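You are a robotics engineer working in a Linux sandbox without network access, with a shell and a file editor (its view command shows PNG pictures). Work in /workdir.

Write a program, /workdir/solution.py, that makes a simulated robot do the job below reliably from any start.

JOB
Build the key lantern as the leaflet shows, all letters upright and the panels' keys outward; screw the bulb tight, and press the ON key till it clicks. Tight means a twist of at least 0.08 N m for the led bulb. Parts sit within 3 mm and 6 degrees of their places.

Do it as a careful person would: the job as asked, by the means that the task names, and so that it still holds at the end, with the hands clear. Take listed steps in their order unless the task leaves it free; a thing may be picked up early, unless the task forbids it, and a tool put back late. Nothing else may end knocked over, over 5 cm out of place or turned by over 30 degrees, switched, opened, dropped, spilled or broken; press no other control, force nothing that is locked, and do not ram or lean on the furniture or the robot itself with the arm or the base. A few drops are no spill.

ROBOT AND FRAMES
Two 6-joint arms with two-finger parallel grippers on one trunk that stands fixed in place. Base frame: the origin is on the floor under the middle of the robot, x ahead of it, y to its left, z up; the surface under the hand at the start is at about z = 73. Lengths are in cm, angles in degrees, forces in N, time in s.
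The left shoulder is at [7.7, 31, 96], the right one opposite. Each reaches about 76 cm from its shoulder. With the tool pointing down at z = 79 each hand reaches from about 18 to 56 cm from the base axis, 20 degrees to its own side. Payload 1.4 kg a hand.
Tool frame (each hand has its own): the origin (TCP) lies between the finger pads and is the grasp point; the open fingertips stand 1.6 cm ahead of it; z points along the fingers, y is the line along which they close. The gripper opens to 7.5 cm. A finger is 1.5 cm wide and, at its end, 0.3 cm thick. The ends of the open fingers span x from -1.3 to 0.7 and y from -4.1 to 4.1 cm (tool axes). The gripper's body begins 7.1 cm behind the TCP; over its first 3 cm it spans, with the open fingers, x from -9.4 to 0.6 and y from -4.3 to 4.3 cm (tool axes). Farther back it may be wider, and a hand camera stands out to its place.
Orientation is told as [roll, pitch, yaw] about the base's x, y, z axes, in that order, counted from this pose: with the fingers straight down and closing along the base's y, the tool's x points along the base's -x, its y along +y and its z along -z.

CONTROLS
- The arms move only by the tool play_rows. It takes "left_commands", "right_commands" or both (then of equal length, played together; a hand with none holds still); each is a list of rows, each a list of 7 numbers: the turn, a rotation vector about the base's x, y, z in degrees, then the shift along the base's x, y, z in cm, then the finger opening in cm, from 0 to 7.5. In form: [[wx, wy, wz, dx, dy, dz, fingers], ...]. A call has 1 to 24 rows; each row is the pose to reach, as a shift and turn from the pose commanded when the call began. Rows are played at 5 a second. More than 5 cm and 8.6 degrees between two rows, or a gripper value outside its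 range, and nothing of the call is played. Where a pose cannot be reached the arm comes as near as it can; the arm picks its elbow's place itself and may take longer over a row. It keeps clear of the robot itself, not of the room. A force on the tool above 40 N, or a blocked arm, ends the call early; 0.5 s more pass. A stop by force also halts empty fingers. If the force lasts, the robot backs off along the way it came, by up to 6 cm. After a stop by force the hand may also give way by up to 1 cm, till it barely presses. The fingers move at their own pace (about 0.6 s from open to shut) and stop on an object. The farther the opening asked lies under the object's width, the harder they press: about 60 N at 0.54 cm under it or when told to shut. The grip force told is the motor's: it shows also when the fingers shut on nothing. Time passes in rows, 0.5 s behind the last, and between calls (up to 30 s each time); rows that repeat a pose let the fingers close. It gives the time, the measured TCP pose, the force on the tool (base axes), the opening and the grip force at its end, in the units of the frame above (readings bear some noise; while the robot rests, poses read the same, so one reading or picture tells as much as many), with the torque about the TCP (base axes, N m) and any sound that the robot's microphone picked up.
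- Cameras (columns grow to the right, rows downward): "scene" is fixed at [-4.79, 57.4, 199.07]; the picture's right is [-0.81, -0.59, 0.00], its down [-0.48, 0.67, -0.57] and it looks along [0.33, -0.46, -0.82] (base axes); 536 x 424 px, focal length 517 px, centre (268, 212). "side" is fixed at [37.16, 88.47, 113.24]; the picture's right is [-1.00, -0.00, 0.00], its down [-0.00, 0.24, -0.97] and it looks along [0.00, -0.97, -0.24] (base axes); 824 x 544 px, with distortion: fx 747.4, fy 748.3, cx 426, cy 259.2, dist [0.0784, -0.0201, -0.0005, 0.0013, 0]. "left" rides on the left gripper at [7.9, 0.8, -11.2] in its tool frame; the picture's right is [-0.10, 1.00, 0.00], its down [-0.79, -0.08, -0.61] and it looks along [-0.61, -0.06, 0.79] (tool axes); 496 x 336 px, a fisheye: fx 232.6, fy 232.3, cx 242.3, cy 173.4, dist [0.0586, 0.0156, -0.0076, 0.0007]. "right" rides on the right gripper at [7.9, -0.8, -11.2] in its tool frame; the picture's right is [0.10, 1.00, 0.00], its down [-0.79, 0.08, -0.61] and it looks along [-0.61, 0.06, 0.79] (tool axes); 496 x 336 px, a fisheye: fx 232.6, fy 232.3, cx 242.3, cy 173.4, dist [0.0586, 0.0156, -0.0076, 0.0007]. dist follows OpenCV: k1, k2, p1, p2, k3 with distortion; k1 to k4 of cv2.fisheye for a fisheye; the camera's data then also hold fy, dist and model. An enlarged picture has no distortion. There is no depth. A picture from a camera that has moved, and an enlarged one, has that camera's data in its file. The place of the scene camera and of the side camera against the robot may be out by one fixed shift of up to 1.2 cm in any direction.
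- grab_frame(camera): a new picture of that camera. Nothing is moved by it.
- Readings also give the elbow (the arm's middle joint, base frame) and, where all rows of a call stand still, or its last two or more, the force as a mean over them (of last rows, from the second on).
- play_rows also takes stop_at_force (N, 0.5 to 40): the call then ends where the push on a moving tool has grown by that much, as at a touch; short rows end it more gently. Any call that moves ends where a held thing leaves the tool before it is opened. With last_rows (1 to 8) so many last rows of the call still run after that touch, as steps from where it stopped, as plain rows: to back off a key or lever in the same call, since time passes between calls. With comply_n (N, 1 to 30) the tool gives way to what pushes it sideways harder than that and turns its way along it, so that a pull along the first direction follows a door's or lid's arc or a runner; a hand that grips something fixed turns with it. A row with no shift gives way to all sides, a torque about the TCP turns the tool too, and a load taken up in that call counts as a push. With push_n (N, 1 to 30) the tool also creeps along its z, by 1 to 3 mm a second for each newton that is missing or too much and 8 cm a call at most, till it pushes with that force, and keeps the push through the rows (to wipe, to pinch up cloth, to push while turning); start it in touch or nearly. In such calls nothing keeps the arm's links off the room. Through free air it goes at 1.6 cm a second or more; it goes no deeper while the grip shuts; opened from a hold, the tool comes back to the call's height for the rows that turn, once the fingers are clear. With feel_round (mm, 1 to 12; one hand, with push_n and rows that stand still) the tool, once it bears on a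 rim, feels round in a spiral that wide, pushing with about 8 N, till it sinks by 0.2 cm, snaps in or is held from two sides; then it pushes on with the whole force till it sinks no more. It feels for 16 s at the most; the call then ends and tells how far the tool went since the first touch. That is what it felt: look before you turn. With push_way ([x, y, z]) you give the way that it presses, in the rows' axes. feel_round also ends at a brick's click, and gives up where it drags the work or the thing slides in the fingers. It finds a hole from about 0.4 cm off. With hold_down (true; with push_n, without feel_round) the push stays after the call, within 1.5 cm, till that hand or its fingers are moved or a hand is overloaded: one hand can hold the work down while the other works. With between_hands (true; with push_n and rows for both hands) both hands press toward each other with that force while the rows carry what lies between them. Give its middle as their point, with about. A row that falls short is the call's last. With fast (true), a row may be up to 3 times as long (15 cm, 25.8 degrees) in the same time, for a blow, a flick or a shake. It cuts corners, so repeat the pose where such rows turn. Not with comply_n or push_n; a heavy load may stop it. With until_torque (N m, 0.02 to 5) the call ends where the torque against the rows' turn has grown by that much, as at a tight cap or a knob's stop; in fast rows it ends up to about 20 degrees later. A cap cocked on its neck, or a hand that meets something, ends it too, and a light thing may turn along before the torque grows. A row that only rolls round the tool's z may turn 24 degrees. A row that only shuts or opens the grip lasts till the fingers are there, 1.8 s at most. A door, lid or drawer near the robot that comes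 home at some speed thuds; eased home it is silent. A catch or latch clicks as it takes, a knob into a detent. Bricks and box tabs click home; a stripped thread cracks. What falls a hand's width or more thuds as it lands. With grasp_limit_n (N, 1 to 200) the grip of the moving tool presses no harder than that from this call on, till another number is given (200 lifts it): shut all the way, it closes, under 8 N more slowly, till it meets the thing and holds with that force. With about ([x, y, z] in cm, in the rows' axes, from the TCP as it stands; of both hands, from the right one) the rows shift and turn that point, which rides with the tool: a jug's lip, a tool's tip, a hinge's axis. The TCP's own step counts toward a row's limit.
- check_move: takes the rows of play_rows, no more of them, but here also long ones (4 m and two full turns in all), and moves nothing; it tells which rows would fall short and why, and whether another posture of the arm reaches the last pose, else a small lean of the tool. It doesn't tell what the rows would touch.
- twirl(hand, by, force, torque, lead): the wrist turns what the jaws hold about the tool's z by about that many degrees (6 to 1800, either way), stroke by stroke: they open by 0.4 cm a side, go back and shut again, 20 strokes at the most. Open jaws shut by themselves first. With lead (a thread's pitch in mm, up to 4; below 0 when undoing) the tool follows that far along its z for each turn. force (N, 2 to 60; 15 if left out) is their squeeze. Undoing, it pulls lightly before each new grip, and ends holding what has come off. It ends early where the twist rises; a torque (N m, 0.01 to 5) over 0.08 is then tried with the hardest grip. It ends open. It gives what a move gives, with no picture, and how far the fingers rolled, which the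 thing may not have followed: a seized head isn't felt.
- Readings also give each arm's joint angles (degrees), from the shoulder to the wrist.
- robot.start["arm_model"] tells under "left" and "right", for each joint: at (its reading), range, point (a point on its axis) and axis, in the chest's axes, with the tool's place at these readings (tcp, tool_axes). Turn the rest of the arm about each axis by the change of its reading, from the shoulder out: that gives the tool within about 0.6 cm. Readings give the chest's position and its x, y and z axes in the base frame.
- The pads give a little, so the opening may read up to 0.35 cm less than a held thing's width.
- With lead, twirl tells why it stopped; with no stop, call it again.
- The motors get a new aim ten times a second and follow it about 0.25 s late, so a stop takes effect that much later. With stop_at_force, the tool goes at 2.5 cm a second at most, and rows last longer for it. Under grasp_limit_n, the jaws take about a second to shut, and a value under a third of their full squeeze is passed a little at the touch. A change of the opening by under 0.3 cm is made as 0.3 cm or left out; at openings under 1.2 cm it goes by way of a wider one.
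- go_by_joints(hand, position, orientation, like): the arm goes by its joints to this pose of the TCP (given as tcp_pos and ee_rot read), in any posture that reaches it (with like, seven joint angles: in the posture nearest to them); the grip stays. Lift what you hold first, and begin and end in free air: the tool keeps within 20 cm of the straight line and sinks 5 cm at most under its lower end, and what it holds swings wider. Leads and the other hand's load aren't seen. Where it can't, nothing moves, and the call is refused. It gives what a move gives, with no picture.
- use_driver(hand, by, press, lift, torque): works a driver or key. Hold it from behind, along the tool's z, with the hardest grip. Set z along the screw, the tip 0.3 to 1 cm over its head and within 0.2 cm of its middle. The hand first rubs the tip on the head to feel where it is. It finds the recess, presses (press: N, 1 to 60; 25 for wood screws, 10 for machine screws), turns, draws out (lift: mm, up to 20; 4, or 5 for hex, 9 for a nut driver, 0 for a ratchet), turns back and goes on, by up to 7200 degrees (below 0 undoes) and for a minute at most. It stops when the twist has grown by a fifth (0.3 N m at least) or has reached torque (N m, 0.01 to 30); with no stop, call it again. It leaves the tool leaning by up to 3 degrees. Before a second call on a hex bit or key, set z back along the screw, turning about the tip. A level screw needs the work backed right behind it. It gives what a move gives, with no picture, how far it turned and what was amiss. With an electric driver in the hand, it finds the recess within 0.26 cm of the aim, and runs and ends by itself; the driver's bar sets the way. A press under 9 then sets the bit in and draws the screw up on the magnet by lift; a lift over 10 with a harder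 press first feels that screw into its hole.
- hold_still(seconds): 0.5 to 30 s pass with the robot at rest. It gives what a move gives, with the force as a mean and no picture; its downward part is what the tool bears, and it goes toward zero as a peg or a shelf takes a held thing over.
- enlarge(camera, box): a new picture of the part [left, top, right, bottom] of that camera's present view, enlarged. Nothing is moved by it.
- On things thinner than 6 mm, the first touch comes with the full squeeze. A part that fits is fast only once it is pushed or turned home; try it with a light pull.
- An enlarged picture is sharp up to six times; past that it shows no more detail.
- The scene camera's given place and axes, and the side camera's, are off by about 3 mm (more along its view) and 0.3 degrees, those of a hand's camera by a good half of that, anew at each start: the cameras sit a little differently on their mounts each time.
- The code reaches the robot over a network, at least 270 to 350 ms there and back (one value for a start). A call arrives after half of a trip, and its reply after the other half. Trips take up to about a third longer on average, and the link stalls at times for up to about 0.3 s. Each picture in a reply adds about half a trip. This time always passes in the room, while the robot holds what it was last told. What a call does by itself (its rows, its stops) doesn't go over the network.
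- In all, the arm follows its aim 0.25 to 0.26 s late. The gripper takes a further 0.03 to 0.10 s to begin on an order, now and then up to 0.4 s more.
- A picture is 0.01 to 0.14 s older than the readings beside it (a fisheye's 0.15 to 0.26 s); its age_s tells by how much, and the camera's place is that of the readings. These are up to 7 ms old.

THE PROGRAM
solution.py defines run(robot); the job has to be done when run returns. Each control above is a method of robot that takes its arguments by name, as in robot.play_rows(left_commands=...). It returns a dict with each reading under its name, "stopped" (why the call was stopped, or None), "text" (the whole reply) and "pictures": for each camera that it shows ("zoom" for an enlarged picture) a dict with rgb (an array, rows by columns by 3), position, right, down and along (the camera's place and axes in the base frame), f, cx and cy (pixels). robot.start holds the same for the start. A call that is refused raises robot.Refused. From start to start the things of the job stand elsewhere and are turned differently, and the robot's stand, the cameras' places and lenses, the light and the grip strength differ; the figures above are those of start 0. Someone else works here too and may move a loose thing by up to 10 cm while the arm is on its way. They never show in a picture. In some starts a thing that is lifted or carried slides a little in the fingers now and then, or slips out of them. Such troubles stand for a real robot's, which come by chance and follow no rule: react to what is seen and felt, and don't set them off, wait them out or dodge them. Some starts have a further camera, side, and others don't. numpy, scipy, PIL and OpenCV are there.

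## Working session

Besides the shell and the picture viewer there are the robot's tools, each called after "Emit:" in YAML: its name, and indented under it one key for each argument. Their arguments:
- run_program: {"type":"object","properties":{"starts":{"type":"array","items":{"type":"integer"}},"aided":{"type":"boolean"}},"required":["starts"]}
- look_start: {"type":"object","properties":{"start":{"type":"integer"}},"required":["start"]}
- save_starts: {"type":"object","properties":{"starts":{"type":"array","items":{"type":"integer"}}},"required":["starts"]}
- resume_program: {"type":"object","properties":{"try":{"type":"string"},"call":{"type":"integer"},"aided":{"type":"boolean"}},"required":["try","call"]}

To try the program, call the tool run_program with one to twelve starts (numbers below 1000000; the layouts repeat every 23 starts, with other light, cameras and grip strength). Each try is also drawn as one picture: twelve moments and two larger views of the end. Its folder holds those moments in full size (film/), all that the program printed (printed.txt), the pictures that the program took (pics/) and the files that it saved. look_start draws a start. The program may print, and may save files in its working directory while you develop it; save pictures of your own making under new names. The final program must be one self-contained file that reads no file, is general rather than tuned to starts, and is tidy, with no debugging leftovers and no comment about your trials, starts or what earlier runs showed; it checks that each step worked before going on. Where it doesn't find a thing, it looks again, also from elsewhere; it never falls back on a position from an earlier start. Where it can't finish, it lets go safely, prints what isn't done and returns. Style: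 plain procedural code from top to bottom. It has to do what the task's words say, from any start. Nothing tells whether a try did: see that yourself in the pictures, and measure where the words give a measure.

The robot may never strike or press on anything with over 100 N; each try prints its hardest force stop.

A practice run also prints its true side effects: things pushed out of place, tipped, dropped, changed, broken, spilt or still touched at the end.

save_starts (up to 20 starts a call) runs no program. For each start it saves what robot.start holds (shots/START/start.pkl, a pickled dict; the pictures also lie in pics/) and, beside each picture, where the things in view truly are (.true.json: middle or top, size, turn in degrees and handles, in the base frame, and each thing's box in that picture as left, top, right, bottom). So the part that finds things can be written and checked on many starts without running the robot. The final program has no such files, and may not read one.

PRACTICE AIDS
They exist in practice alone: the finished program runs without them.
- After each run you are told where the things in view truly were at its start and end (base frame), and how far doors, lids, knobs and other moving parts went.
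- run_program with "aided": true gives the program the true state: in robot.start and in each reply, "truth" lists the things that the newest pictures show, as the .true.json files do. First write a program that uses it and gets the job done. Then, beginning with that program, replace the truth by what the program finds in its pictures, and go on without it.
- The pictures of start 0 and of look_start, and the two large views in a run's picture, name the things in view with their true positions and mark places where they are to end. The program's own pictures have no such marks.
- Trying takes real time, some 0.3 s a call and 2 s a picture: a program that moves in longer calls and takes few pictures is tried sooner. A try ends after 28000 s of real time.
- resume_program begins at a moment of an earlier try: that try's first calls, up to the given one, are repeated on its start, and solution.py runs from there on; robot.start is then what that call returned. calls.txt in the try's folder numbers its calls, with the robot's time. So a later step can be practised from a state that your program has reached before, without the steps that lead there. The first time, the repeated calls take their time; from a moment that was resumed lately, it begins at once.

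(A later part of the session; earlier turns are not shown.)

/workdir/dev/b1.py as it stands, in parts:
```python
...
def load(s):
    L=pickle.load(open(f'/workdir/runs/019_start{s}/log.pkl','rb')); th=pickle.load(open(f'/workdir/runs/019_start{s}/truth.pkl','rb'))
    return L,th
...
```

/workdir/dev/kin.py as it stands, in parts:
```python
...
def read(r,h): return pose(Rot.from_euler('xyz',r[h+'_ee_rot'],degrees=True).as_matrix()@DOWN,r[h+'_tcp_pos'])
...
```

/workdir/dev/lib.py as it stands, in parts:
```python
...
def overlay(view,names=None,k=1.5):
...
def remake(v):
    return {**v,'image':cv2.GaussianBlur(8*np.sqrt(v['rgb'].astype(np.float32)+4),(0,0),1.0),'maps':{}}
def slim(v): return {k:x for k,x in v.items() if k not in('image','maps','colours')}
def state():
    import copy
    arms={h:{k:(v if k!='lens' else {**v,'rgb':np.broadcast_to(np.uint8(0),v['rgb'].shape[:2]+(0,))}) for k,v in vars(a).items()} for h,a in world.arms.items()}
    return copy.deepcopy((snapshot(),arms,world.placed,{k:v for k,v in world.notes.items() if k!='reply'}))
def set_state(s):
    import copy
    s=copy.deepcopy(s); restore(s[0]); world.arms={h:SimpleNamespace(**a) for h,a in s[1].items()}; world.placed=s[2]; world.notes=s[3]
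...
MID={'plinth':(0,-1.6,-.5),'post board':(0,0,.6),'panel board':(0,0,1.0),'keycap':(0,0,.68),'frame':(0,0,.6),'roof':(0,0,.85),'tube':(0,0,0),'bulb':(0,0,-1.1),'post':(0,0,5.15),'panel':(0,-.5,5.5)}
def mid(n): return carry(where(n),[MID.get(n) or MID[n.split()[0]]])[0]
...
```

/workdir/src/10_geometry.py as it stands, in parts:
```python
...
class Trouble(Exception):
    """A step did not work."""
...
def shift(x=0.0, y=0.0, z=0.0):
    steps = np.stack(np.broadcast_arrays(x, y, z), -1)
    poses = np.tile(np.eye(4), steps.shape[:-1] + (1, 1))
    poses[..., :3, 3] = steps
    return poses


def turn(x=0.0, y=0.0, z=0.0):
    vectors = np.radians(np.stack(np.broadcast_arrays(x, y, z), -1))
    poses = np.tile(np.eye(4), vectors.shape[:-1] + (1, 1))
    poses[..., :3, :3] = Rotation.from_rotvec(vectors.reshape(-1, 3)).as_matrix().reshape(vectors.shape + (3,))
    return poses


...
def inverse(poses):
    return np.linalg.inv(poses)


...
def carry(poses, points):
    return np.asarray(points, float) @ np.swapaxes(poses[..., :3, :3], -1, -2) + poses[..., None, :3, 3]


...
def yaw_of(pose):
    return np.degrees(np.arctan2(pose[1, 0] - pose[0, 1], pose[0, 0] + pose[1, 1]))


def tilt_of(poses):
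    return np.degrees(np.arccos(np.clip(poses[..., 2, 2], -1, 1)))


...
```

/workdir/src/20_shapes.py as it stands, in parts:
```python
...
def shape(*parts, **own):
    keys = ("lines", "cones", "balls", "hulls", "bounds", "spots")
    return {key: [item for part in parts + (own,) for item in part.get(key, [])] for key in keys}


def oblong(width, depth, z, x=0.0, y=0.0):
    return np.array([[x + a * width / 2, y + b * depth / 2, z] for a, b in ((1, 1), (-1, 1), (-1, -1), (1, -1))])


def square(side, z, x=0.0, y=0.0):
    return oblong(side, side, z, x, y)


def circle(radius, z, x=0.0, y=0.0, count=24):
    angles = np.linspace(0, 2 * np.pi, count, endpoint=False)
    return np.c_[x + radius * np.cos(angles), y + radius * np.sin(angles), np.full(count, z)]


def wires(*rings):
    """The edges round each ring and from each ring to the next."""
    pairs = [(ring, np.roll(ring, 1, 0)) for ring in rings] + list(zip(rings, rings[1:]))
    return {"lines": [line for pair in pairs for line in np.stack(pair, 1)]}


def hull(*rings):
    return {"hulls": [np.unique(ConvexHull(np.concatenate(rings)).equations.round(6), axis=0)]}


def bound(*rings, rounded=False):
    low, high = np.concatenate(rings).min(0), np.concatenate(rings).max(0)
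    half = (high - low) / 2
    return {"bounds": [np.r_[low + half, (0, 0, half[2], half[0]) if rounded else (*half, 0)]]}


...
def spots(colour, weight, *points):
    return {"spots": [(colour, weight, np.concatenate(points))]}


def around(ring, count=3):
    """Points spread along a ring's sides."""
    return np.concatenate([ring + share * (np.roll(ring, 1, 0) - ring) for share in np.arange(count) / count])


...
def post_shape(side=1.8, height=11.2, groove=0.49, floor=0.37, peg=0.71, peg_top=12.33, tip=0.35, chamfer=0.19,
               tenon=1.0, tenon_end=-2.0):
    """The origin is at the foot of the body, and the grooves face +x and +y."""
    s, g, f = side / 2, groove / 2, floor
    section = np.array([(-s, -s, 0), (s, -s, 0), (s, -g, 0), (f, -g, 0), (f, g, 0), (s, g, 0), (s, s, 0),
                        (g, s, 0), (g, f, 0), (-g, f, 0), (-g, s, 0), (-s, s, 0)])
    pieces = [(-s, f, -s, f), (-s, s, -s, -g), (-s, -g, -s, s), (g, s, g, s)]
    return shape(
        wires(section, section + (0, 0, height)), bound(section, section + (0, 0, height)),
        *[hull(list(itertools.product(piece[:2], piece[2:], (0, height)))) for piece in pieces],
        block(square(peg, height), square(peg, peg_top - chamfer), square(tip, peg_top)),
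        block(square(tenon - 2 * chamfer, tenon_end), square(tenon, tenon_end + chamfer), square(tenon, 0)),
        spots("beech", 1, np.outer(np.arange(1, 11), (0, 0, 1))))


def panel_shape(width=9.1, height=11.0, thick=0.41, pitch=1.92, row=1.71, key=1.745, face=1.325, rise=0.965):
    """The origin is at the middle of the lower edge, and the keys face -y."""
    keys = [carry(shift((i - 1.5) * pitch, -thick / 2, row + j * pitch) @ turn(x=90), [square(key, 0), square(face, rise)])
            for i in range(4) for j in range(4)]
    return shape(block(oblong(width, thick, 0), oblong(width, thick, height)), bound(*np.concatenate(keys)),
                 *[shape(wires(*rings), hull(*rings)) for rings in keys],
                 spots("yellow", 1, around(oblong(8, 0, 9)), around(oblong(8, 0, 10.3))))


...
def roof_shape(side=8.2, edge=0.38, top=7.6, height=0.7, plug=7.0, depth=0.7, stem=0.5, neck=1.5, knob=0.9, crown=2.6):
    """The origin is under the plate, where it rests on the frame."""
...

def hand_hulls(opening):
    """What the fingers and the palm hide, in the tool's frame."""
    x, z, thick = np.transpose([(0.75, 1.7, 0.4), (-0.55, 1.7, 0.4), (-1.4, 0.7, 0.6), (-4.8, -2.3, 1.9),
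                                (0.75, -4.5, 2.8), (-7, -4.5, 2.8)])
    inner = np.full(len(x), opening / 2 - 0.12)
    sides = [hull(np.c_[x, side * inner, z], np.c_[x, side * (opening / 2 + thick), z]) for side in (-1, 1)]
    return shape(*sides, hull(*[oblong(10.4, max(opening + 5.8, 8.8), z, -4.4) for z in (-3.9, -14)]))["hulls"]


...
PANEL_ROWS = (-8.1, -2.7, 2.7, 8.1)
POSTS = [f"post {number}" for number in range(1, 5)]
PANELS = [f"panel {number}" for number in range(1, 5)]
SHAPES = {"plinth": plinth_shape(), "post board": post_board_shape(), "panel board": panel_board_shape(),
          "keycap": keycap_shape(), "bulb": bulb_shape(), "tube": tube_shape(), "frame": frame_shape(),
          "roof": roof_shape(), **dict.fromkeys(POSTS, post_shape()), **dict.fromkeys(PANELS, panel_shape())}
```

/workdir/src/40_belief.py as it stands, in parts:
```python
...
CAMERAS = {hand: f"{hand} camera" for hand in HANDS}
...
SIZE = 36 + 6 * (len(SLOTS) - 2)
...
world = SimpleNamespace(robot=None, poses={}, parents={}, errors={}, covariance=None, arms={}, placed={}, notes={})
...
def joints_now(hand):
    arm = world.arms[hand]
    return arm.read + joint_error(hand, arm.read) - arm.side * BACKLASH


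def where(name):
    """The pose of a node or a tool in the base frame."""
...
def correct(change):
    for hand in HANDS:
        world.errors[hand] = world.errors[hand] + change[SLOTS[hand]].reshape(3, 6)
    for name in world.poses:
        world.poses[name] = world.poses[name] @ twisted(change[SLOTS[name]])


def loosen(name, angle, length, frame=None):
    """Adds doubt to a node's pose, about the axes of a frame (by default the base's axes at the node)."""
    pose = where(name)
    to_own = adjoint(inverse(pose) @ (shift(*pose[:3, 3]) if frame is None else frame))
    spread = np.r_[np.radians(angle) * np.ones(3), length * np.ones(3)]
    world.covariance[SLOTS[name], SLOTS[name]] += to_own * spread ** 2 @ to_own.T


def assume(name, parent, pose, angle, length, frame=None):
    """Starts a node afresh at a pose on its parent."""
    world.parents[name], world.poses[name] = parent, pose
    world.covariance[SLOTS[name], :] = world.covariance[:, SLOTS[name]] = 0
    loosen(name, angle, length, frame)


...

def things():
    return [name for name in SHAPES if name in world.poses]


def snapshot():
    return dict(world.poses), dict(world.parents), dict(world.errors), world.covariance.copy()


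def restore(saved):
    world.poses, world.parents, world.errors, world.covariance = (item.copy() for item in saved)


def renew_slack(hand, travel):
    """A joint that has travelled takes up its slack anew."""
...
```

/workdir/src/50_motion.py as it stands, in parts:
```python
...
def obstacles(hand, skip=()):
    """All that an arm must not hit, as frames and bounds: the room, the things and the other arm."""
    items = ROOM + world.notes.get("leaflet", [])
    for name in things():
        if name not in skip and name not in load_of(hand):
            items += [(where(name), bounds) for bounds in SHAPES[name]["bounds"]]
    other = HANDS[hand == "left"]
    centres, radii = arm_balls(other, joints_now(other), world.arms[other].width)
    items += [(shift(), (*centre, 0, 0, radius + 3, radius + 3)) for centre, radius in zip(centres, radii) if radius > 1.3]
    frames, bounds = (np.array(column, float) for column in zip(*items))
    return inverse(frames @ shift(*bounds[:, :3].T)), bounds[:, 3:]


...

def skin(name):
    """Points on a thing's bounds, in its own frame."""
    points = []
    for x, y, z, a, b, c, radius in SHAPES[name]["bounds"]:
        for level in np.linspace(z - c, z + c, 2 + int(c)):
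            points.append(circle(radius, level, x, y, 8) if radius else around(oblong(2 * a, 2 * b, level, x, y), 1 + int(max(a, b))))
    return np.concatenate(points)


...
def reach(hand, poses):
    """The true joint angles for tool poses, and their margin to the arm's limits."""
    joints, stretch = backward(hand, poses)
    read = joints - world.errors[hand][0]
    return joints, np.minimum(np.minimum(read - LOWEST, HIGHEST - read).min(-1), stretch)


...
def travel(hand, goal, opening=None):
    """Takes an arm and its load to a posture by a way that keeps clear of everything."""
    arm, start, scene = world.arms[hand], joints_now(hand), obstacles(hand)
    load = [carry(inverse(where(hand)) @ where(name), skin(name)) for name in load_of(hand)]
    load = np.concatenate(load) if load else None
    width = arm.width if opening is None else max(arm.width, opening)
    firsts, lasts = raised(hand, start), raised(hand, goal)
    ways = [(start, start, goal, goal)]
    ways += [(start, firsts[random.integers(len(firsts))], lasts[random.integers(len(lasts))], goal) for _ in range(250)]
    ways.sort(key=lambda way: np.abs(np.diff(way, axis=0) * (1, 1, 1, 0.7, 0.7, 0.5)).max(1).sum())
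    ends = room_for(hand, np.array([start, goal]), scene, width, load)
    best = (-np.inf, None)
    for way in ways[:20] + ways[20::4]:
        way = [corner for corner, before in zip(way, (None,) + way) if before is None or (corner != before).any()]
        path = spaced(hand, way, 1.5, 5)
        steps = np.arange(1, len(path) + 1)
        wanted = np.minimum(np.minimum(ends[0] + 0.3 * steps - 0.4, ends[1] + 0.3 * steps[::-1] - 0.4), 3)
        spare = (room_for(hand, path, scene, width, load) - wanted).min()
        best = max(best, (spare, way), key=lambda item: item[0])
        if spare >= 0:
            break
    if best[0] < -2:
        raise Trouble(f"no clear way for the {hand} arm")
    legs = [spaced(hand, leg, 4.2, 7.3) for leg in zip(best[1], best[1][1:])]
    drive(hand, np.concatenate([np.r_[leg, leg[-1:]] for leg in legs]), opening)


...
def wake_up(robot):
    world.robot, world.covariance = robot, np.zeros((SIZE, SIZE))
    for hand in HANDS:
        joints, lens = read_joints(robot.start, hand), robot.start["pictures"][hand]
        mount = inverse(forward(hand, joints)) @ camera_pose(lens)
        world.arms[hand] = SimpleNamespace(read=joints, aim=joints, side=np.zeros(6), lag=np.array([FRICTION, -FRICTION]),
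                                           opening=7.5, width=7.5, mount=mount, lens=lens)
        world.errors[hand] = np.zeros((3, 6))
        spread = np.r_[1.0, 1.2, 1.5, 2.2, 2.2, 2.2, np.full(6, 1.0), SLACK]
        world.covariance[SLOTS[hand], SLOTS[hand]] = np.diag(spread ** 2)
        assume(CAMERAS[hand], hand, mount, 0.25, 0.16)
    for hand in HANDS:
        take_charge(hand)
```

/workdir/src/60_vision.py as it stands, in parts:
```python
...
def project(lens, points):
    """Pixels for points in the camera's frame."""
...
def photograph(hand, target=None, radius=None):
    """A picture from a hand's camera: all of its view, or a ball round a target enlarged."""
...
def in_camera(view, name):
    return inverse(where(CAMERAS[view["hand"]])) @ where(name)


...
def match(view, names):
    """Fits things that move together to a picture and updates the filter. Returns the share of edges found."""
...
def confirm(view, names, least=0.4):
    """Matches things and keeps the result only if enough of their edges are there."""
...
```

```bash
cd /workdir && python - <<'E'
p='src/20_shapes.py'; s=open(p).read()
s=s.replace('''def hand_hulls(opening):''','''def leaflet_shape(width=42.0, length=29.7):
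    """The origin is at the middle of the lower edge, and the print faces -y."""
    sheet, low = oblong(width, 0.2, 0, 0, 0.1), [(x, 0, z) for x in (-1, 1) for z in (1, 3, 5, 7, 9)]
    return shape(wires(np.r_[sheet[2:], sheet[:1:-1] + (0, 0, length)]), hull(sheet, sheet + (0, 0, length)),
                 bound(sheet, sheet + (0, 3, length)),
                 spots("white", 1, np.linspace((-20, 0, 0.6), (20, 0, 0.6), 14), np.multiply(low, (20.3, 1, 1))),
                 spots("white", -1, np.linspace((-20, -1, -0.5), (20, -1, -0.5), 14), np.multiply(low, (22, 1, 1))))


def hand_hulls(opening):''')
s=s.replace('''          "roof": roof_shape(), **dict.fromkeys(POSTS, post_shape()), **dict.fromkeys(PANELS, panel_shape())}''','''          "roof": roof_shape(), "leaflet": leaflet_shape(),
          **dict.fromkeys(POSTS, post_shape()), **dict.fromkeys(PANELS, panel_shape())}
SUPPORTS = ("plinth", "post board", "panel board")
STANDING = (*SUPPORTS, "leaflet")

# The ways a thing can rest on a level top, and by how many degrees it may be tilted out of them.
RESTS = {"plinth": ([shift(z=3.2)], 0.1), "post board": ([shift(z=0.9)], 0.1), "panel board": ([shift(z=0.9)], 0.1),
         "leaflet": ([turn(x=-27)], 1), "frame": ([shift()], 3), "roof": ([shift(z=0.7), shift(z=2.2) @ turn(x=152)], 7),
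         "keycap": ([shift(), shift(z=0.88) @ turn(x=98), shift(z=0.4) @ turn(x=35), shift(z=1.3) @ turn(x=180)], 9),
         "bulb": ([shift(z=1.75) @ turn(x=72), shift(z=4)], 12),
         "tube": ([shift(z=z) @ turn(x=tilt) for z, tilt in ((4, 0), (4.3, 30), (4, 60), (2.5, 90))], 10),
         **dict.fromkeys(POSTS, ([shift(z=0.9) @ turn(x=90)], 4)),
         **dict.fromkeys(PANELS, ([shift(z=0.2) @ turn(x=-90), shift(z=1.17) @ turn(x=90)], 6))}


def kind(name):
    return name.rstrip(" 1234")''')
s=s.replace('''                 spots("yellow", 1, around(oblong(8, 0, 9)), around(oblong(8, 0, 10.3))))''','''                 spots("yellow", 1, around(oblong(8, 0, 9)), around(oblong(8, 0, 10.4)), np.linspace((-4.2, 0, 0.5), (4.2, 0, 0.5), 4)),
                 spots("yellow", -1, around(oblong(9, 0, 12)), [(x, 0, z) for x in (-5.5, 5.5) for z in (1, 5, 10)]))''')
s=s.replace('''        spots("beech", 1, np.outer(np.arange(1, 11), (0, 0, 1))))''','''        spots("beech", 1, np.outer(np.arange(-1, 12), (0, 0, 1))), spots("beech", -1, *[square(4.4, z) for z in (1, 5, 10)]))''')
open(p,'w').write(s)
p='src/50_motion.py'; s=open(p).read()
s=s.replace('''ROOM + world.notes.get("leaflet", [])''','''ROOM + world.notes.get("unseen", [])''')
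open(p,'w').write(s)
E
cat > src/70_finding.py <<'E'

# ---------------------------------------------------------------- finding things

# Mean and spread of log(red / green), log(blue / green) and log(green), each less that of the table.
COLOURS = {"table": ((0, 0, -0.05), (0.045, 0.04, 0.22)), "walnut": ((0.16, 0.03, -0.62), (0.075, 0.055, 0.25)),
           "white": ((-0.11, 0.2, 0.08), (0.06, 0.06, 0.2)), "green": ((-0.16, 0.14, -0.5), (0.07, 0.045, 0.25)),
           "yellow": ((0.03, -0.44, -0.1), (0.07, 0.12, 0.2)), "beech": ((0.13, -0.18, -0.3), (0.055, 0.07, 0.3)),
           "brass": ((0.24, -0.7, -0.6), (0.12, 0.28, 0.35)), "red": ((0.8, 0.11, -1.0), (0.22, 0.1, 0.45))}
AREA = np.array([(20, -68), (70, 58)])


def ground(points, skip=None):
    """The height of the table, board or plinth under some points."""
    heights = np.full(points.shape[:-1], TABLE)
    for name in SUPPORTS:
        if name in world.poses and name != skip:
            top = SHAPES[name]["bounds"][0]
            inside = (np.abs(carry(inverse(where(name)), points) - top[:3])[..., :2] < top[3:5]).all(-1)
            heights[inside] = where(name)[2, 3]
    return heights


def sampled(view, image, points):
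    """An image's values where points of the base frame show; its border stands for all that is out of view."""
    at = project(view, carry(inverse(where(CAMERAS[view["hand"]])), points))
    x, y = np.moveaxis(np.clip(at, 0, np.array(image.shape[1::-1]) - 1).astype(int), -1, 0)
    return image[y, x]


def colour_maps(view):
    """For each colour, how likely each pixel is to have it and to belong to no known thing."""
    if "colours" not in view:
        logs = np.log(np.pad(view["rgb"][1:-1, 1:-1], ((1, 1), (1, 1), (0, 0))).astype(np.float32) + 8)
        tones = np.stack([logs[..., 0] - logs[..., 1], logs[..., 2] - logs[..., 1], logs[..., 1]], -1)
        table = sampled(view, tones, np.c_[random.uniform((32, -65), (68, 55), (4000, 2)), np.full(4000, TABLE)])
        table = table[(table[:, 2] > 4.4) & (table[:, 1] < -0.1)]
        table = np.median(table[table[:, 2] >= np.median(table[:, 2]) - 0.2], 0) if len(table) else (0.14, -0.24, 5.3)
        odds = {colour: np.exp(-0.5 * (((tones - table - mean) / spread) ** 2).sum(-1))
                for colour, (mean, spread) in COLOURS.items()}
        total = sum(odds.values()) + 0.01
        view["colours"] = {colour: (item / total).astype(np.float32) for colour, item in odds.items()}
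    maps = {colour: item.copy() for colour, item in view["colours"].items()}
    for name in things():
        for index, bounds in enumerate(SHAPES[name]["bounds"]):
            points = carry(in_camera(view, name), skin([bounds + (0, 0, 0, 0.15, 0.15, 0.15, 0)]))
            if (points[:, 2] > 1).any():
                outline = cv2.convexHull(project(view, points[points[:, 2] > 1]).astype(np.int32))
                for colour in [SHAPES[name]["spots"][0][0]] if name in SUPPORTS and index == 0 else maps:
                    cv2.fillConvexPoly(maps[colour], outline, 0)
    return maps


def guesses(view, name, count=3):
    """The resting poses in which a thing's colours fit a wide picture best, with their scores."""
    maps, patches, rests = colour_maps(view), SHAPES[name]["spots"], np.array(RESTS[name][0])
    middle = patches[0][2].mean(0)

    def poses_of(trials):
        poses = turn(z=trials[:, 2]) @ rests[trials[:, 3].astype(int)]
        poses[:, :2, 3] += trials[:, :2] - carry(poses, [middle])[:, 0, :2]
        poses[:, 2, 3] += TABLE if name in STANDING else ground(np.c_[trials[:, :2], np.full(len(trials), TABLE)])
        return poses

    def scores_of(trials):
        poses = poses_of(trials)
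        return sum(weight * sampled(view, maps[colour], carry(poses, points)).mean(1) for colour, weight, points in patches)

    low, high = ((66, -35, -130), (88, 25, -50)) if name == "leaflet" else ((*AREA[0], -180), (*AREA[1], 180))
    trials = np.c_[random.uniform(low, high, (40000, 3)), random.integers(len(rests), size=40000)]
    probes = patches[0][2][random.integers(len(patches[0][2]), size=(40000, 2))]
    trials = trials[sampled(view, maps[patches[0][0]], carry(poses_of(trials), probes)).min(1) > 0.4][:4000]
    found, size = [], norm(patches[0][2] - middle, axis=1).max()
    scores = scores_of(trials) if len(trials) else np.zeros(0)
    for _ in range(2 * count):
        if not len(trials):
            break
        best = trials[scores.argmax()]
        apart = norm(carry(poses_of(trials) - poses_of(best[None]), patches[0][2][::4]), axis=2).max(1) > 0.7 * size + 0.5
        trials, scores = trials[apart], scores[apart]
        for step in (1.0, 0.6, 0.3):
            near = best + random.normal(size=(150, 4)) * step * (0.5 + size / 12, 0.5 + size / 12, 5 + 50 / size, 0)
            near = np.r_[[best], near]
            best = near[scores_of(near).argmax()]
        found.append((float(scores_of(best[None])[0]), poses_of(best[None])[0]))
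    return sorted(found, key=lambda item: -item[0])[:count]
E
python - <<'E'
p='/workdir/src/50_motion.py'; s=open(p).read()
s=s.replace('''def skin(name):
    """Points on a thing's bounds, in its own frame."""
    points = []
    for x, y, z, a, b, c, radius in SHAPES[name]["bounds"]:''','''def skin(bounds):
    """Points on some bounds."""
    points = []
    for x, y, z, a, b, c, radius in bounds:''').replace("skin(name))",'skin(SHAPES[name]["bounds"]))').replace("circle(radius, level, x, y, 8)","circle(radius + a, level, x, y, 8)")
open(p,'w').write(s)
E
cd dev && cat > b2.py <<'E'
from b1 import *
import lib
def fresh(L):
    s=L[0][2]; n=len(s[0][3]); C=np.zeros((SIZE,SIZE)); C[:48,:48]=s[0][3][:48,:48]; set_state(((s[0][0],s[0][1],s[0][2],C),)+s[1:]); world.notes={}
def resume_view(item):
    world.arms={h:SimpleNamespace(**a) for h,a in item[2][1].items()}
    for h in HANDS: renew_slack(h,np.full(6,99.))
    return remake(item[1])
for s in S:
    L,th=load(s); fresh(L); g=lambda n:[t for t in th if n in t['name']]; lines={}
    for it in L[::2]:
        v=resume_view(it); h=v['hand']
        for n in STANDING:
            if n in world.poses: confirm(v,[n]); continue
            res=[]
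            for sc,P in guesses(v,n):
                if sc<.3: continue
                a=snapshot(); assume(n,None,P,(RESTS[n][1],)*2+(5,),(2,2,.05)); q=match(v,[n]); res.append((q+sc,sc,q,snapshot())); restore(a)
            res.sort(key=lambda r:-r[0]); lines.setdefault(n,[]).append('/'.join('%.0f:%.0f'%(100*r[1],100*r[2]) for r in res))
            if res and res[0][2]>.55 and res[0][1]>.5:
                restore(res[0][3])
                if n=='post board':
                    for i,(m,a) in enumerate(zip(POSTS,(180,90,180,270))): assume(m,'post board',shift(-8.4+5.6*i,8.73,2.05)@turn(z=a),.5,.08)
                if n=='panel board':
                    for m,y in zip(PANELS,PANEL_ROWS): assume(m,'panel board',shift(-5,y)@turn(x=2),.6,.1)
        for n in ('frame','roof','keycap','tube','bulb'):
            G=guesses(v,n,1); lines.setdefault(n,[])
            if G and G[0][0]>.3:
                e=norm(carry(G[0][1],[MID[n]])[0][:2]-g(n)[0]['centre'][:2]); lines[n].append('%.0f'%(100*G[0][0])+('' if e<2 else '!' ))
            else: lines[n].append('-')
    print(s,' | '.join(n+' '+' '.join(x) for n,x in lines.items() if n in STANDING))
    print('    ',' | '.join(n+' '+' '.join(x) for n,x in lines.items() if n not in STANDING))
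    print('    err',[(n[:3],(mid(n)-g(n)[0]['centre'])[:2].round(1).tolist(),round((yaw_of(where(n))-g(n)[0]['yaw']+180)%360-180)) for n in SUPPORTS if n in world.poses and g(n)], (inverse(shift(*g('leaf')[0]['centre'])@turn(z=g('leaf')[0]['yaw']))@where('leaflet'))[:3,3] if 'leaflet' in world.poses else None)
E
time python b2.py
```

```text
47 plinth 51:62/44:54/51:38 | post board 51:46/36:45/35:18 49:44/45:36/46:24 44:56/40:54/37:46 31:46/33:31 67:73/65:53/43:62 | panel board 43:46/54:32/42:34 34:26/36:23/35:23 54:54/44:47/41:40    48:41/36:40 35:0 | leaflet 47:97/32:0 78:79/49:59/42:42
     frame 46! 69! 49! 57! 70! - 51! - | roof 69! 72! 56! 56! 55! - 69! 45! | keycap 76! 36! 71! 88 87! 82! 87! 81! | tube 77! 63! 74! 76! 81! 84! 80 75! | bulb 56! 69! 90! 82! 84 58! 65! 60!
    err [('pli', [1.6, 1.3], 3), ('pos', [-0.7, 61.3], -2)] [ -6.48  -5.35 -13.44]
48 plinth 82:79/68:53/65:36 | post board 67:69/49:45/43:25 | panel board   75:35/58:33/31:35 61:83/40:88/38:45 | leaflet 66:90/54:90/46:80
     frame 82 38 32! 81 33! - 86 31! | roof 80 - 47! 59 38! - 72 64 | keycap 92 98 80! - 37! - 31! 36! | tube 79! - 34! - 47! 62! 86 53! | bulb 60! - 87! 88! 86! 63! 64! 80!
    err [('pli', [-1.1, -0.1], 0), ('pos', [-1.2, -0.1], 0), ('pan', [-1.1, 0.0], 0)] [ -0.03 -10.73 -13.03]
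50 plinth 68:80/67:41/64:37 | post board 84:64/64:28/53:25 | panel board   67:32/63:36/39:53 43:52/42:51/41:51 126:58/66:57/69:40 | leaflet 73:89/47:67/43:27
     frame 91! - 35! 69 - - 89! 78! | roof 87! - 40! - - - 75! 76! | keycap 90! 93 78! 94! - - - - | tube 80! 34! 64 46! 34! 68! 82! 81! | bulb 60! - 83! 80! 85 68! 63! 63!
    err [('pli', [1.0, 1.3], 2), ('pos', [1.7, 1.2], 2), ('pan', [0.2, 1.2], 1)] [ -1.71  -8.45 -12.85]
51 plinth 69:82/64:55/66:41 | post board 56:51/56:50/44:61 49:43/46:46/37:29 53:34/38:12/35:12 61:60/53:35/47:37 | panel board 88:67/56:46/46:33 | leaflet 56:81/46:80/35:53
     frame 90 84 30! 95 - - 84 30! | roof 89 62 42! 30 - - 75 75! | keycap 86 80 - 89! - - 86 59! | tube 70 82! 57! 43! 34! 52! 50! 45! | bulb 87 73! 85 84 83! 77! 85! 84!
    err [('pli', [-1.0, -0.3], 0), ('pos', [-1.4, -0.1], 0), ('pan', [-0.9, -0.2], -1)] [  0.29 -10.42 -13.18]
52 plinth 59:48/60:43/62:38 77:80/70:64/67:45 | post board 40:66/48:58/42:27 75:82/39:46/37:33 | panel board 41:58/41:49/42:34  87:64/66:48/52:36 | leaflet 63:98/42:66/39:67
     frame 93 91 30! 94 - - 82! 33! | roof 46! 90 - 82 - - 73! 68 | keycap 81! 91 - 86 - - 96 - | tube 78 86! 83! 83 79! 76 81 83 | bulb 86 66! 85! 84! 89 91 85 89
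    err [('pli', [-0.3, -1.3], -1), ('pos', [-1.1, -1.4], -1), ('pan', [0.5, -1.3], -2)] [  1.72  -9.63 -13.04]
56 plinth 84:83/70:56/69:41 | post board 63:58/50:58/47:37 | panel board 61:44/54:49/44:49  82:74/61:56/53:46 | leaflet 67:98/40:66/38:64
     frame 81 33! 31! 85 - - 72! 30! | roof 75! 69! - 68! - - 76! 78! | keycap 87 90 - 91 - - 87! - | tube 85 36! 49! 50! 59! 74 78 45! | bulb 91 47! 85 95 89 65! 59! 85!
    err [('pli', [0.9, 1.6], 3), ('pos', [2.3, 1.9], 2), ('pan', [-0.4, 1.9], 2)] [ -4.24  -9.   -13.18]
59 plinth 65:79/63:74/60:66 | post board 66:71/41:27/39:20 | panel board 46:72/50:43/44:49  65:43/41:22/40:19 39:56/31:60/38:25 112:60/73:43/55:44 | leaflet 50:0/40:0 81:74/48:66/48:38
     frame 84 42 31! 73 - - 68 43 | roof 72 78 - 72 - - 69 76 | keycap 90 91 73! 92 - - 80 - | tube 46! - 76! 82! 73 33! - 83 | bulb 74! 35! 73! 57! 85! 51! 30! 76!
    err [('pli', [-0.4, -0.1], 0), ('pos', [-0.2, -0.2], 1), ('pan', [-0.8, 0.1], 0)] [ -0.08 -10.06 -12.99]
60 plinth 78:84/68:84/67:40 | post board 80:63/61:37/48:28 | panel board 36:58/38:34  71:42/72:35/76:28 44:51/42:41/37:43 89:73/62:52/46:31 | leaflet 73:90/45:76/48:65
     frame 79 - - 73 - - 83 37! | roof 86! - 37! - 35! - 77! 68! | keycap - - 88 70! 78! - 74! 81! | tube 65 - 80! 37! 65 59 41! 72 | bulb 69! - 85! 84! 84 69! 52! 83
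    err [('pli', [0.4, 1.7], 2), ('pos', [1.4, 1.5], 3), ('pan', [-0.8, 1.5], 2)] [ -2.43  -9.07 -12.96]
61 plinth 79:85/75:54/72:53 | post board 76:61/48:37/45:38 | panel board 42:41/42:32/35:36  95:73/69:40/66:43 | leaflet 78:98/45:0/39:0
     frame 70 - 32! 47! - - 74! 46! | roof 77! - - - - - 76! 71! | keycap 89! 74! - 88! - - 87! - | tube 78 81 79 84! 58! 64! 82! 81! | bulb 87! 67! 83! 87! 89! 67! 60! 85!
    err [('pli', [2.2, 2.5], 3), ('pos', [4.0, 2.4], 3), ('pan', [0.6, 2.2], 3)] [ -3.61  -7.04 -13.19]
62 plinth 74:60/74:56/69:58 | post board 75:61/54:62/65:35 | panel board 60:54/50:37/43:30  97:73/70:52/68:42 | leaflet 60:97/43:71/39:71
     frame 74 - 31! 70 - - 82 82 | roof 84 - - - - - 76 74 | keycap 60! 97 - 90 - 86! 76 - | tube 81 55! 43 44! 61 33! 43! 69 | bulb 73! 32! 73! 53! 87 84 52! 94
    err [('pli', [-1.7, -0.7], 91), ('pos', [0.4, 0.7], 1), ('pan', [-0.7, 0.7], 1)] [ -2.45  -9.51 -13.19]
64 plinth 77:84/67:65/69:38 | post board 68:71/47:26/43:22 | panel board   47:54/53:44/42:46 30:75/37:43/32:31 72:54/49:40/47:25 81:53/51:28/51:27  112:57/69:45/53:38 | leaflet 57:97/46:69/42:65
     frame 83 44 - 61 54 - 92 49 | roof 69 - - - - 43! 83 77! | keycap 93 91 75! 91 76! 83! 77 81 | tube 69! - 84! - 58 78! - 80 | bulb 73! - 91 83 86 64! - 85
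    err [('pli', [0.9, -0.1], 0), ('pos', [0.7, -0.1], 1), ('pan', [0.7, 0.0], 0)] [  0.3   -8.79 -13.03]
68 plinth 80:85/73:84/79:46 | post board 50:56/43:61/35:30 59:72/41:27/40:26 | panel board 53:47/61:37/47:38  40:72/56:43/42:23 35:0/32:0/31:0 103:59/59:46/68:34 | leaflet 71:0/33:28/40:0 77:78/49:69/47:44
     frame 91! 88 - 84 35 - 83 - | roof 79 34! 37! 33! 50! - - - | keycap 85! 92 84! 85 - - 93 - | tube 86! 92 83 79! 76 69! 74 76 | bulb 92! 73! 85 73! 83 82! 85 81
    err [('pli', [0.1, -0.9], -1), ('pos', [-4.8, -0.6], 180), ('pan', [0.4, -0.8], -1)] [ -0.36  -9.28 -13.17]
real	0m56.672s
user	1m23.941s
sys	0m1.382s
```

```bash
cd /workdir/dev && sed -i 's/^for s in S:/for s in (S if __name__=="__main__" else []):/' b2.py && python - <<'E'
from b2 import *
pal={'table':(90,90,60),'walnut':(150,60,0),'white':(255,255,255),'green':(0,160,0),'yellow':(255,255,0),'beech':(255,160,80),'brass':(0,200,255),'red':(255,0,0)}
ims=[]
for s,k in ((47,0),(48,4),(50,0),(61,0),(56,0),(68,12)):
    L,th=load(s); fresh(L); v=resume_view(L[k]); M=colour_maps(v)
    im=sum(M[c][...,None]*np.array(pal[c]) for c in M).astype(np.uint8); rgb=v['rgb'].copy()
    for n in ('frame','roof','keycap','tube','bulb'):
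        for sc,P in guesses(v,n,1):
            a=project(v,carry(inverse(where(CAMERAS[v['hand']])),carry(P,[MID[n]])))[0].astype(int); cv2.circle(rgb,a,9,(255,0,255),1); cv2.putText(rgb,'%s%.0f'%(n[0],sc*100),a+8,0,.45,(255,0,255),1)
    ims+=[rgb,im]
sheet(ims,4)
E
```

```text
(no output)
```

View /workdir/m.png

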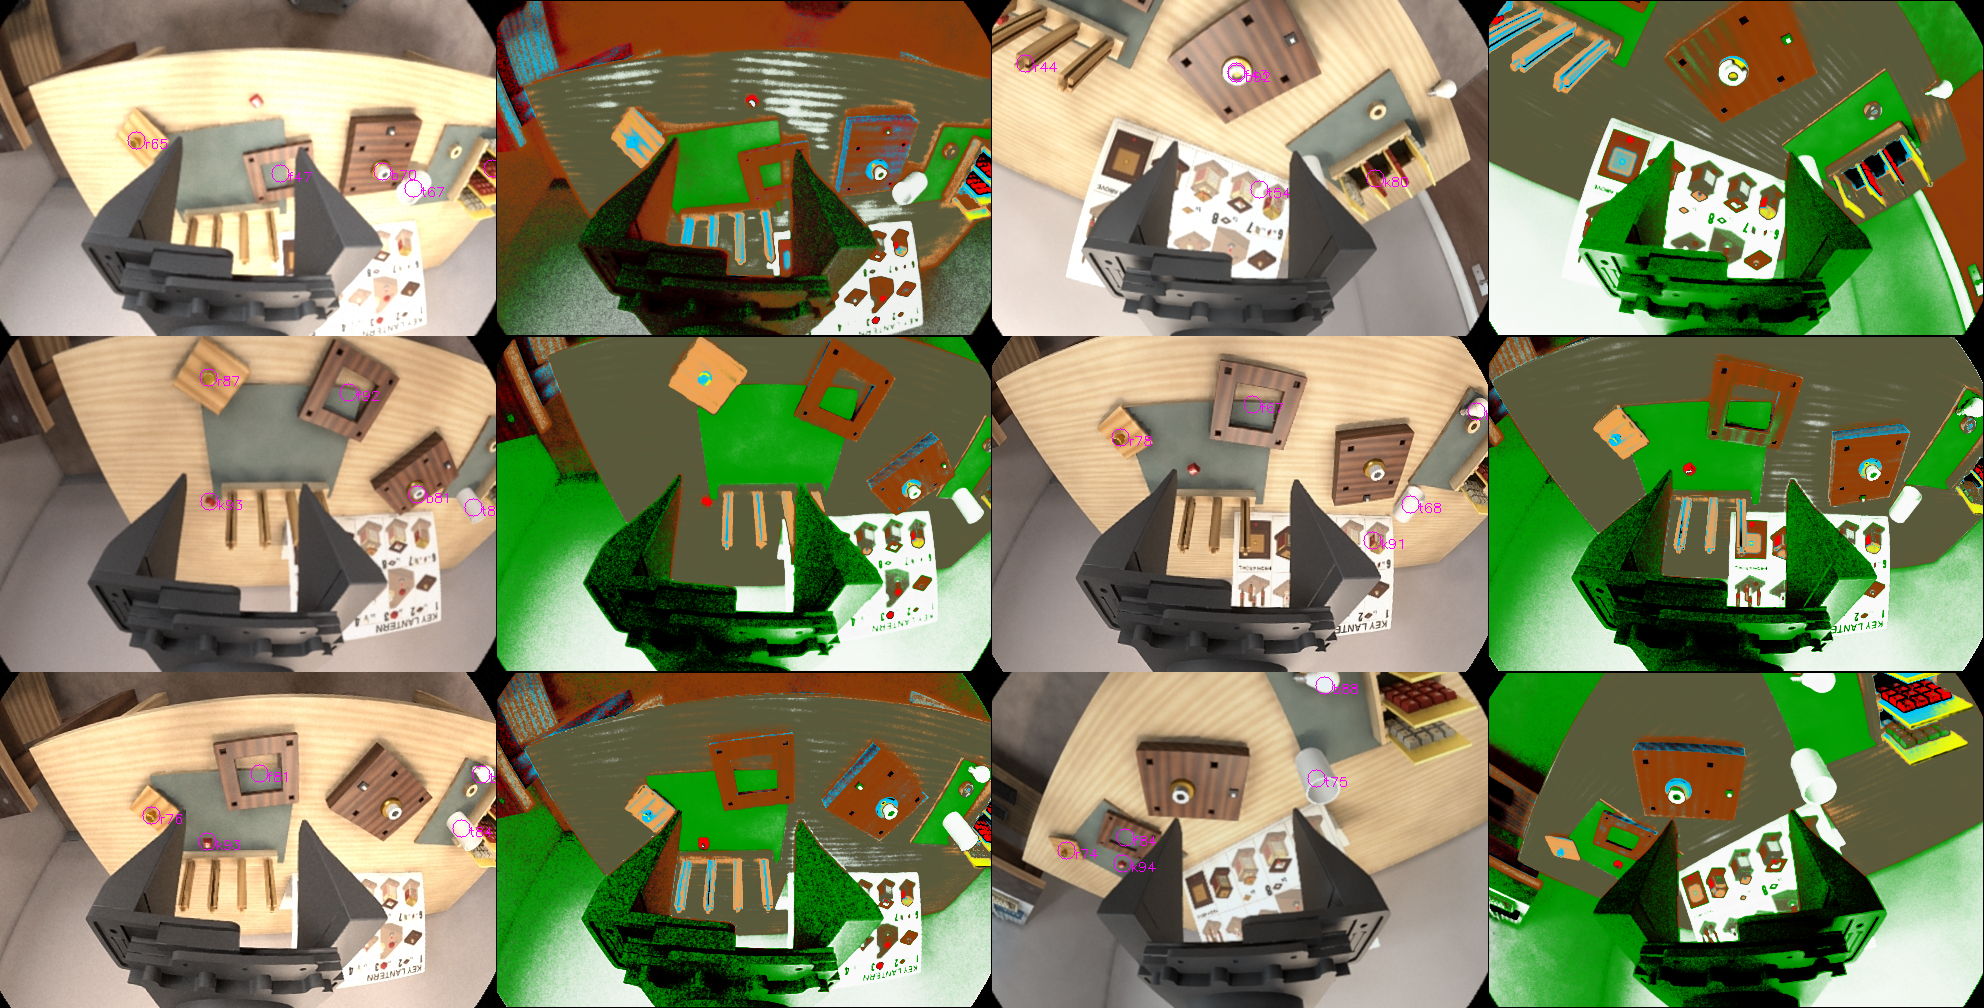

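```bash
cd /workdir && python - <<'E'
p='src/40_belief.py'; s=open(p).read()
s=s.replace('''def things():
    return [name for name in SHAPES if name in world.poses]
''','''def known(name):
    return name is None or name in HANDS or name in world.poses and known(world.parents[name])


def things():
    return [name for name in SHAPES if known(name)]


def middle_of(name):
    bounds = np.array(SHAPES[name]["bounds"])
    return carry(where(name), [(bounds[:, :3] + bounds[:, 3:6]).max(0) / 2 + (bounds[:, :3] - bounds[:, 3:6]).min(0) / 2])[0]


def size_of(name):
    """The radius of a ball round a thing."""
    return norm(carry(where(name), skin(SHAPES[name]["bounds"])) - middle_of(name), axis=1).max()
''')
s=s.replace('''def loosen(name''','''def observe(rows, misfit, noise):
    """Updates the filter with a linear measurement."""
    gain = world.covariance @ rows.T @ np.linalg.inv(rows @ world.covariance @ rows.T + np.diag(np.square(noise)))
    world.covariance = world.covariance - gain @ rows @ world.covariance
    correct(gain @ misfit)


def loosen(name''')
open(p,'w').write(s)
p='src/70_finding.py'; s=open(p).read()
s=s[:s.index('def guesses')]
s=s.replace('''"red": ((0.8, 0.11, -1.0), (0.22, 0.1, 0.45))}''','''"red": ((0.8, 0.11, -1.0), (0.22, 0.1, 0.45)),
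           "gray": ((-0.11, 0.27, -1.2), (0.08, 0.06, 0.5))}''')
s=s.replace('''AREA = np.array([(20, -68), (70, 58)])
''','''AREA = np.array([(20, -68), (70, 58)])
STATIONS = np.array([(28, -30, 6), (26, 10, 4), (43, 12, 12), (46, -32, 14)])  # reach, bearing and pitch of the tool
HEADINGS = turn(z=np.arange(0, 360, 30))

# The turns after which a thing looks nearly the same.
LIKENESSES = {"plinth": shift(y=-1.6) @ QUARTERS @ shift(y=1.6), "keycap": QUARTERS, "post": QUARTERS, "panel": QUARTERS[::2]}
''')
s=s.replace("if name in world.poses and name != skip","if known(name) and name != skip")
s=s.replace("table = table[(table[:, 2] > 4.4) & (table[:, 1] < -0.1)]","table = table[(table[:, 2] > 4.4) & (table[:, 1] < -0.1) & (table[:, 0] + table[:, 2] < 5.56)]")
s+='''def guesses(view, name):
    """The two places where a thing's colours fit a wide picture best, each as likely resting poses."""
    maps, patches, rests = colour_maps(view), SHAPES[name]["spots"], np.array(RESTS[name][0])
    colour, _, points = patches[0]
    middle, size = points.mean(0), norm(points - points.mean(0), axis=1).max()

    def poses_of(trials):
        poses = turn(z=trials[:, 2]) @ rests[trials[:, 3].astype(int)]
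        poses[:, :2, 3] += trials[:, :2] - carry(poses, [middle])[:, 0, :2]
        poses[:, 2, 3] += TABLE if name in STANDING else ground(trials[:, :3])
        return poses

    def scores_of(trials):
        poses = poses_of(trials)
        return sum(weight * sampled(view, maps[key], carry(poses, probes)).mean(1) for key, weight, probes in patches)

    def refined(best, freedom):
        for step in (1.0, 0.5, 0.25):
            near = best + random.normal(size=(100, 4)) * step * (0.5 + size / 12, 0.5 + size / 12, freedom, 0)
            near = np.r_[[best], near]
            best = near[scores_of(near).argmax()]
        return best

    facing = name in STANDING and name != "plinth"
    low, high = ((64, -35), (90, 25)) if name == "leaflet" else AREA
    trials = np.c_[random.uniform(low, high, (40000, 2)), random.uniform(-1, 1, 40000) * (45 if facing else 180) - 90,
                   random.integers(len(rests), size=40000)]
    trials = trials[norm(trials[:, :2] - where(CAMERAS[view["hand"]])[:2, 3], axis=1) < 33 + size]
    probes = points[random.integers(len(points), size=(len(trials), 2))]
    trials = trials[sampled(view, maps[colour], carry(poses_of(trials), probes)).min(1) > 0.4][:4000]
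    places = []
    while len(trials) and len(places) < 2:
        starts = trials[np.argsort(-scores_of(trials))[:4]]
        best = max((refined(start, 5 + 50 / size) for start in starts), key=lambda trial: scores_of(trial[None])[0])
        if scores_of(best[None])[0] < 0.5:
            break
        others = [(*best[:2], best[2] + yaw, rest) for rest in range(len(rests)) for yaw in range(0, 360, 30)]
        others = np.array([best] + [refined(np.array(other), 0) for other in others if size < 6])
        scores = scores_of(others)
        order = np.argsort(0.06 * others[:, 3] - scores)
        places.append(poses_of(others[order[scores[order] > 0.7 * scores.max()]]))
        trials = trials[norm(trials[:, :2] - best[:2], axis=1) > size + 2]
    return places


def recognise(view, name, parent, poses, angle, length, enough=1.0):
    """Tries poses for a thing on a picture and keeps the best. Returns their qualities, best first."""
    saved, results = snapshot(), []
    for pose in poses:
        restore(saved)
        assume(name, parent, inverse(where(parent)) @ pose, angle, length)
        results.append((match(view, [name]), snapshot()))
        if results[-1][0] > enough:
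            break
    results.sort(key=lambda result: -result[0])
    restore(results[0][1])
    return [quality for quality, _ in results]


def search(wide, name):
    """Looks for a thing in a wide picture, and checks each likely place on an enlarged one."""
    saved, tilt = snapshot(), RESTS[name][1]
    angle, length = ((tilt, tilt, 5), (2, 2, 0.05)) if name in STANDING else ((tilt, tilt, 11), (0.7, 0.7, 0.5))
    for poses in guesses(wide, name):
        assume(name, None, poses[0], angle, length)
        view = wide if name == "leaflet" else photograph(wide["hand"], middle_of(name), size_of(name) + 2)
        restore(saved)
        if name == "plinth":
            poses = poses[0] @ LIKENESSES[name]
        recognise(view, name, None, poses, angle, length, 0.75)
        poses = where(name) @ LIKENESSES.get(kind(name), [np.eye(4)])
        restore(saved)
        qualities = recognise(view, name, None, poses, np.minimum(angle, 5), length)
        report("search", name, view, qualities)
        if qualities[0] > 0.6:
            return True
        restore(saved)
    return False


def station(hand, far, bearing, pitch, height=98.0):
    """A posture above the table from which the camera looks down and outward."""
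    pose = shift(*SHOULDER[:2], height) @ turn(z=bearing) @ shift(far) @ turn(y=-pitch) @ DOWN
    return reach(hand, MIRROR[hand] @ pose @ MIRROR[hand])[0]


def park(hand):
    goal = station(hand, 24, 50, 12, 100)
    if np.abs(joints_now(hand) - goal).max() > 8:
        travel(hand, goal)


def fill_racks():
    for name, x, yaw in zip(POSTS, (-8.4, -2.8, 2.8, 8.4), (180, 90, 180, 270)):
        if known("post board") and name not in world.poses and name not in world.notes["taken"]:
            assume(name, "post board", shift(x, 8.73, 2.05) @ turn(z=yaw), 0.7, 0.1)
    for name, y in zip(PANELS, PANEL_ROWS):
        if known("panel board") and name not in world.poses and name not in world.notes["taken"]:
            assume(name, "panel board", shift(-5, y) @ turn(x=2), 1.0, 0.12)


def find(names, first="right", whole_round=False):
    """Looks over the table with both hands, from other places each round, until the things are found."""
    world.notes["unseen"] = [(shift(), (50, 0, 81, 25, 70, 8, 0))] if set(names) & set(STANDING) else []
    for attempt in range(4):
        for hand in sorted(HANDS, key=lambda hand: hand != first):
            for place in STATIONS + random.normal(size=STATIONS.shape) * (2, 12, 0) * (attempt > 0):
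                if all(map(known, names)) and not (whole_round and attempt == 0):
                    break
                park(HANDS[hand == "left"])
                travel(hand, station(hand, *place))
                view = photograph(hand)
                for name in filter(known, SUPPORTS):
                    confirm(view, [name], 0.6)
                for name in names:
                    if not known(name) and (name in STANDING or any(map(known, SUPPORTS))):
                        search(view, name)
                        fill_racks()
    world.notes["unseen"] = []
    missing = [name for name in names if not known(name)]
    if missing:
        raise Trouble("cannot find the " + ", ".join(missing))
'''
open(p,'w').write(s)
p='src/50_motion.py'; s=open(p).read()
s=s.replace('''    world.robot, world.covariance = robot, np.zeros((SIZE, SIZE))
''','''    world.robot, world.covariance = robot, np.zeros((SIZE, SIZE))
    world.notes.update(taken=set(), unseen=[])
''').replace('''world.notes.get("unseen", [])''','''world.notes["unseen"]''')
open(p,'w').write(s)
E
cat >> dev/lib.py <<'E'
LOG=[]
def report(tag,name=None,view=None,info=None):
    """development log: every call of report() is stripped from the final program"""
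    r=world.notes.get('reply',{}); LOG.append((f'{tag} {name}',slim(view) if view else None,state(),info,r.get('t'),r.get('truth')))
    with open('log.txt','a') as f: print('%3d t=%5.0f'%(len(LOG)-1,r.get('t',0)),tag,name or '',np.array(info) if isinstance(info,list) and info and isinstance(info[0],float) else info if info is not None else '',file=f)
    with open('log.stream','ab') as f: pickle.dump(LOG[-1],f)
    LOG[-1]=None
def read_log(run):
    out=[]
    with open(f'/workdir/runs/{run}/log.stream','rb') as f:
        while True:
            try: out.append(pickle.load(f))
            except Exception: return out
E
cat > dev/v.py <<'E'
from lib import *
L=read_log(sys.argv[1]); ims=[];lab=[]
for i in map(int,sys.argv[4:]) if len(sys.argv)>4 else range(len(L)):
    n,v,s=L[i][:3]
    if v is None: continue
    set_state(s); k=float(sys.argv[3]); ims.append(overlay(remake(v),k=k) if not os.environ.get('RAW') else cv2.resize(v['rgb'],None,fx=k,fy=k,interpolation=cv2.INTER_AREA)); lab.append(f'{i} {n}')
sheet(ims,int(sys.argv[2]),labels=lab)
E
cat > solution.py <<'E'
import sys,os; sys.path.insert(0,'/workdir/dev')
import lib
from lib import *
def run(robot):
    wake_up(robot); t=time.process_time()
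    try: find([*STANDING,'frame','roof','keycap','tube','bulb'],whole_round=True)
    except Trouble as e: print(e)
    report('done',None,None,{n:(middle_of(n).round(1).tolist(),round(yaw_of(where(n))),round(tilt_of(where(n)))) for n in things() if kind(n)==n})
    print('cpu',time.process_time()-t)
E
```

```text
(no output)
```

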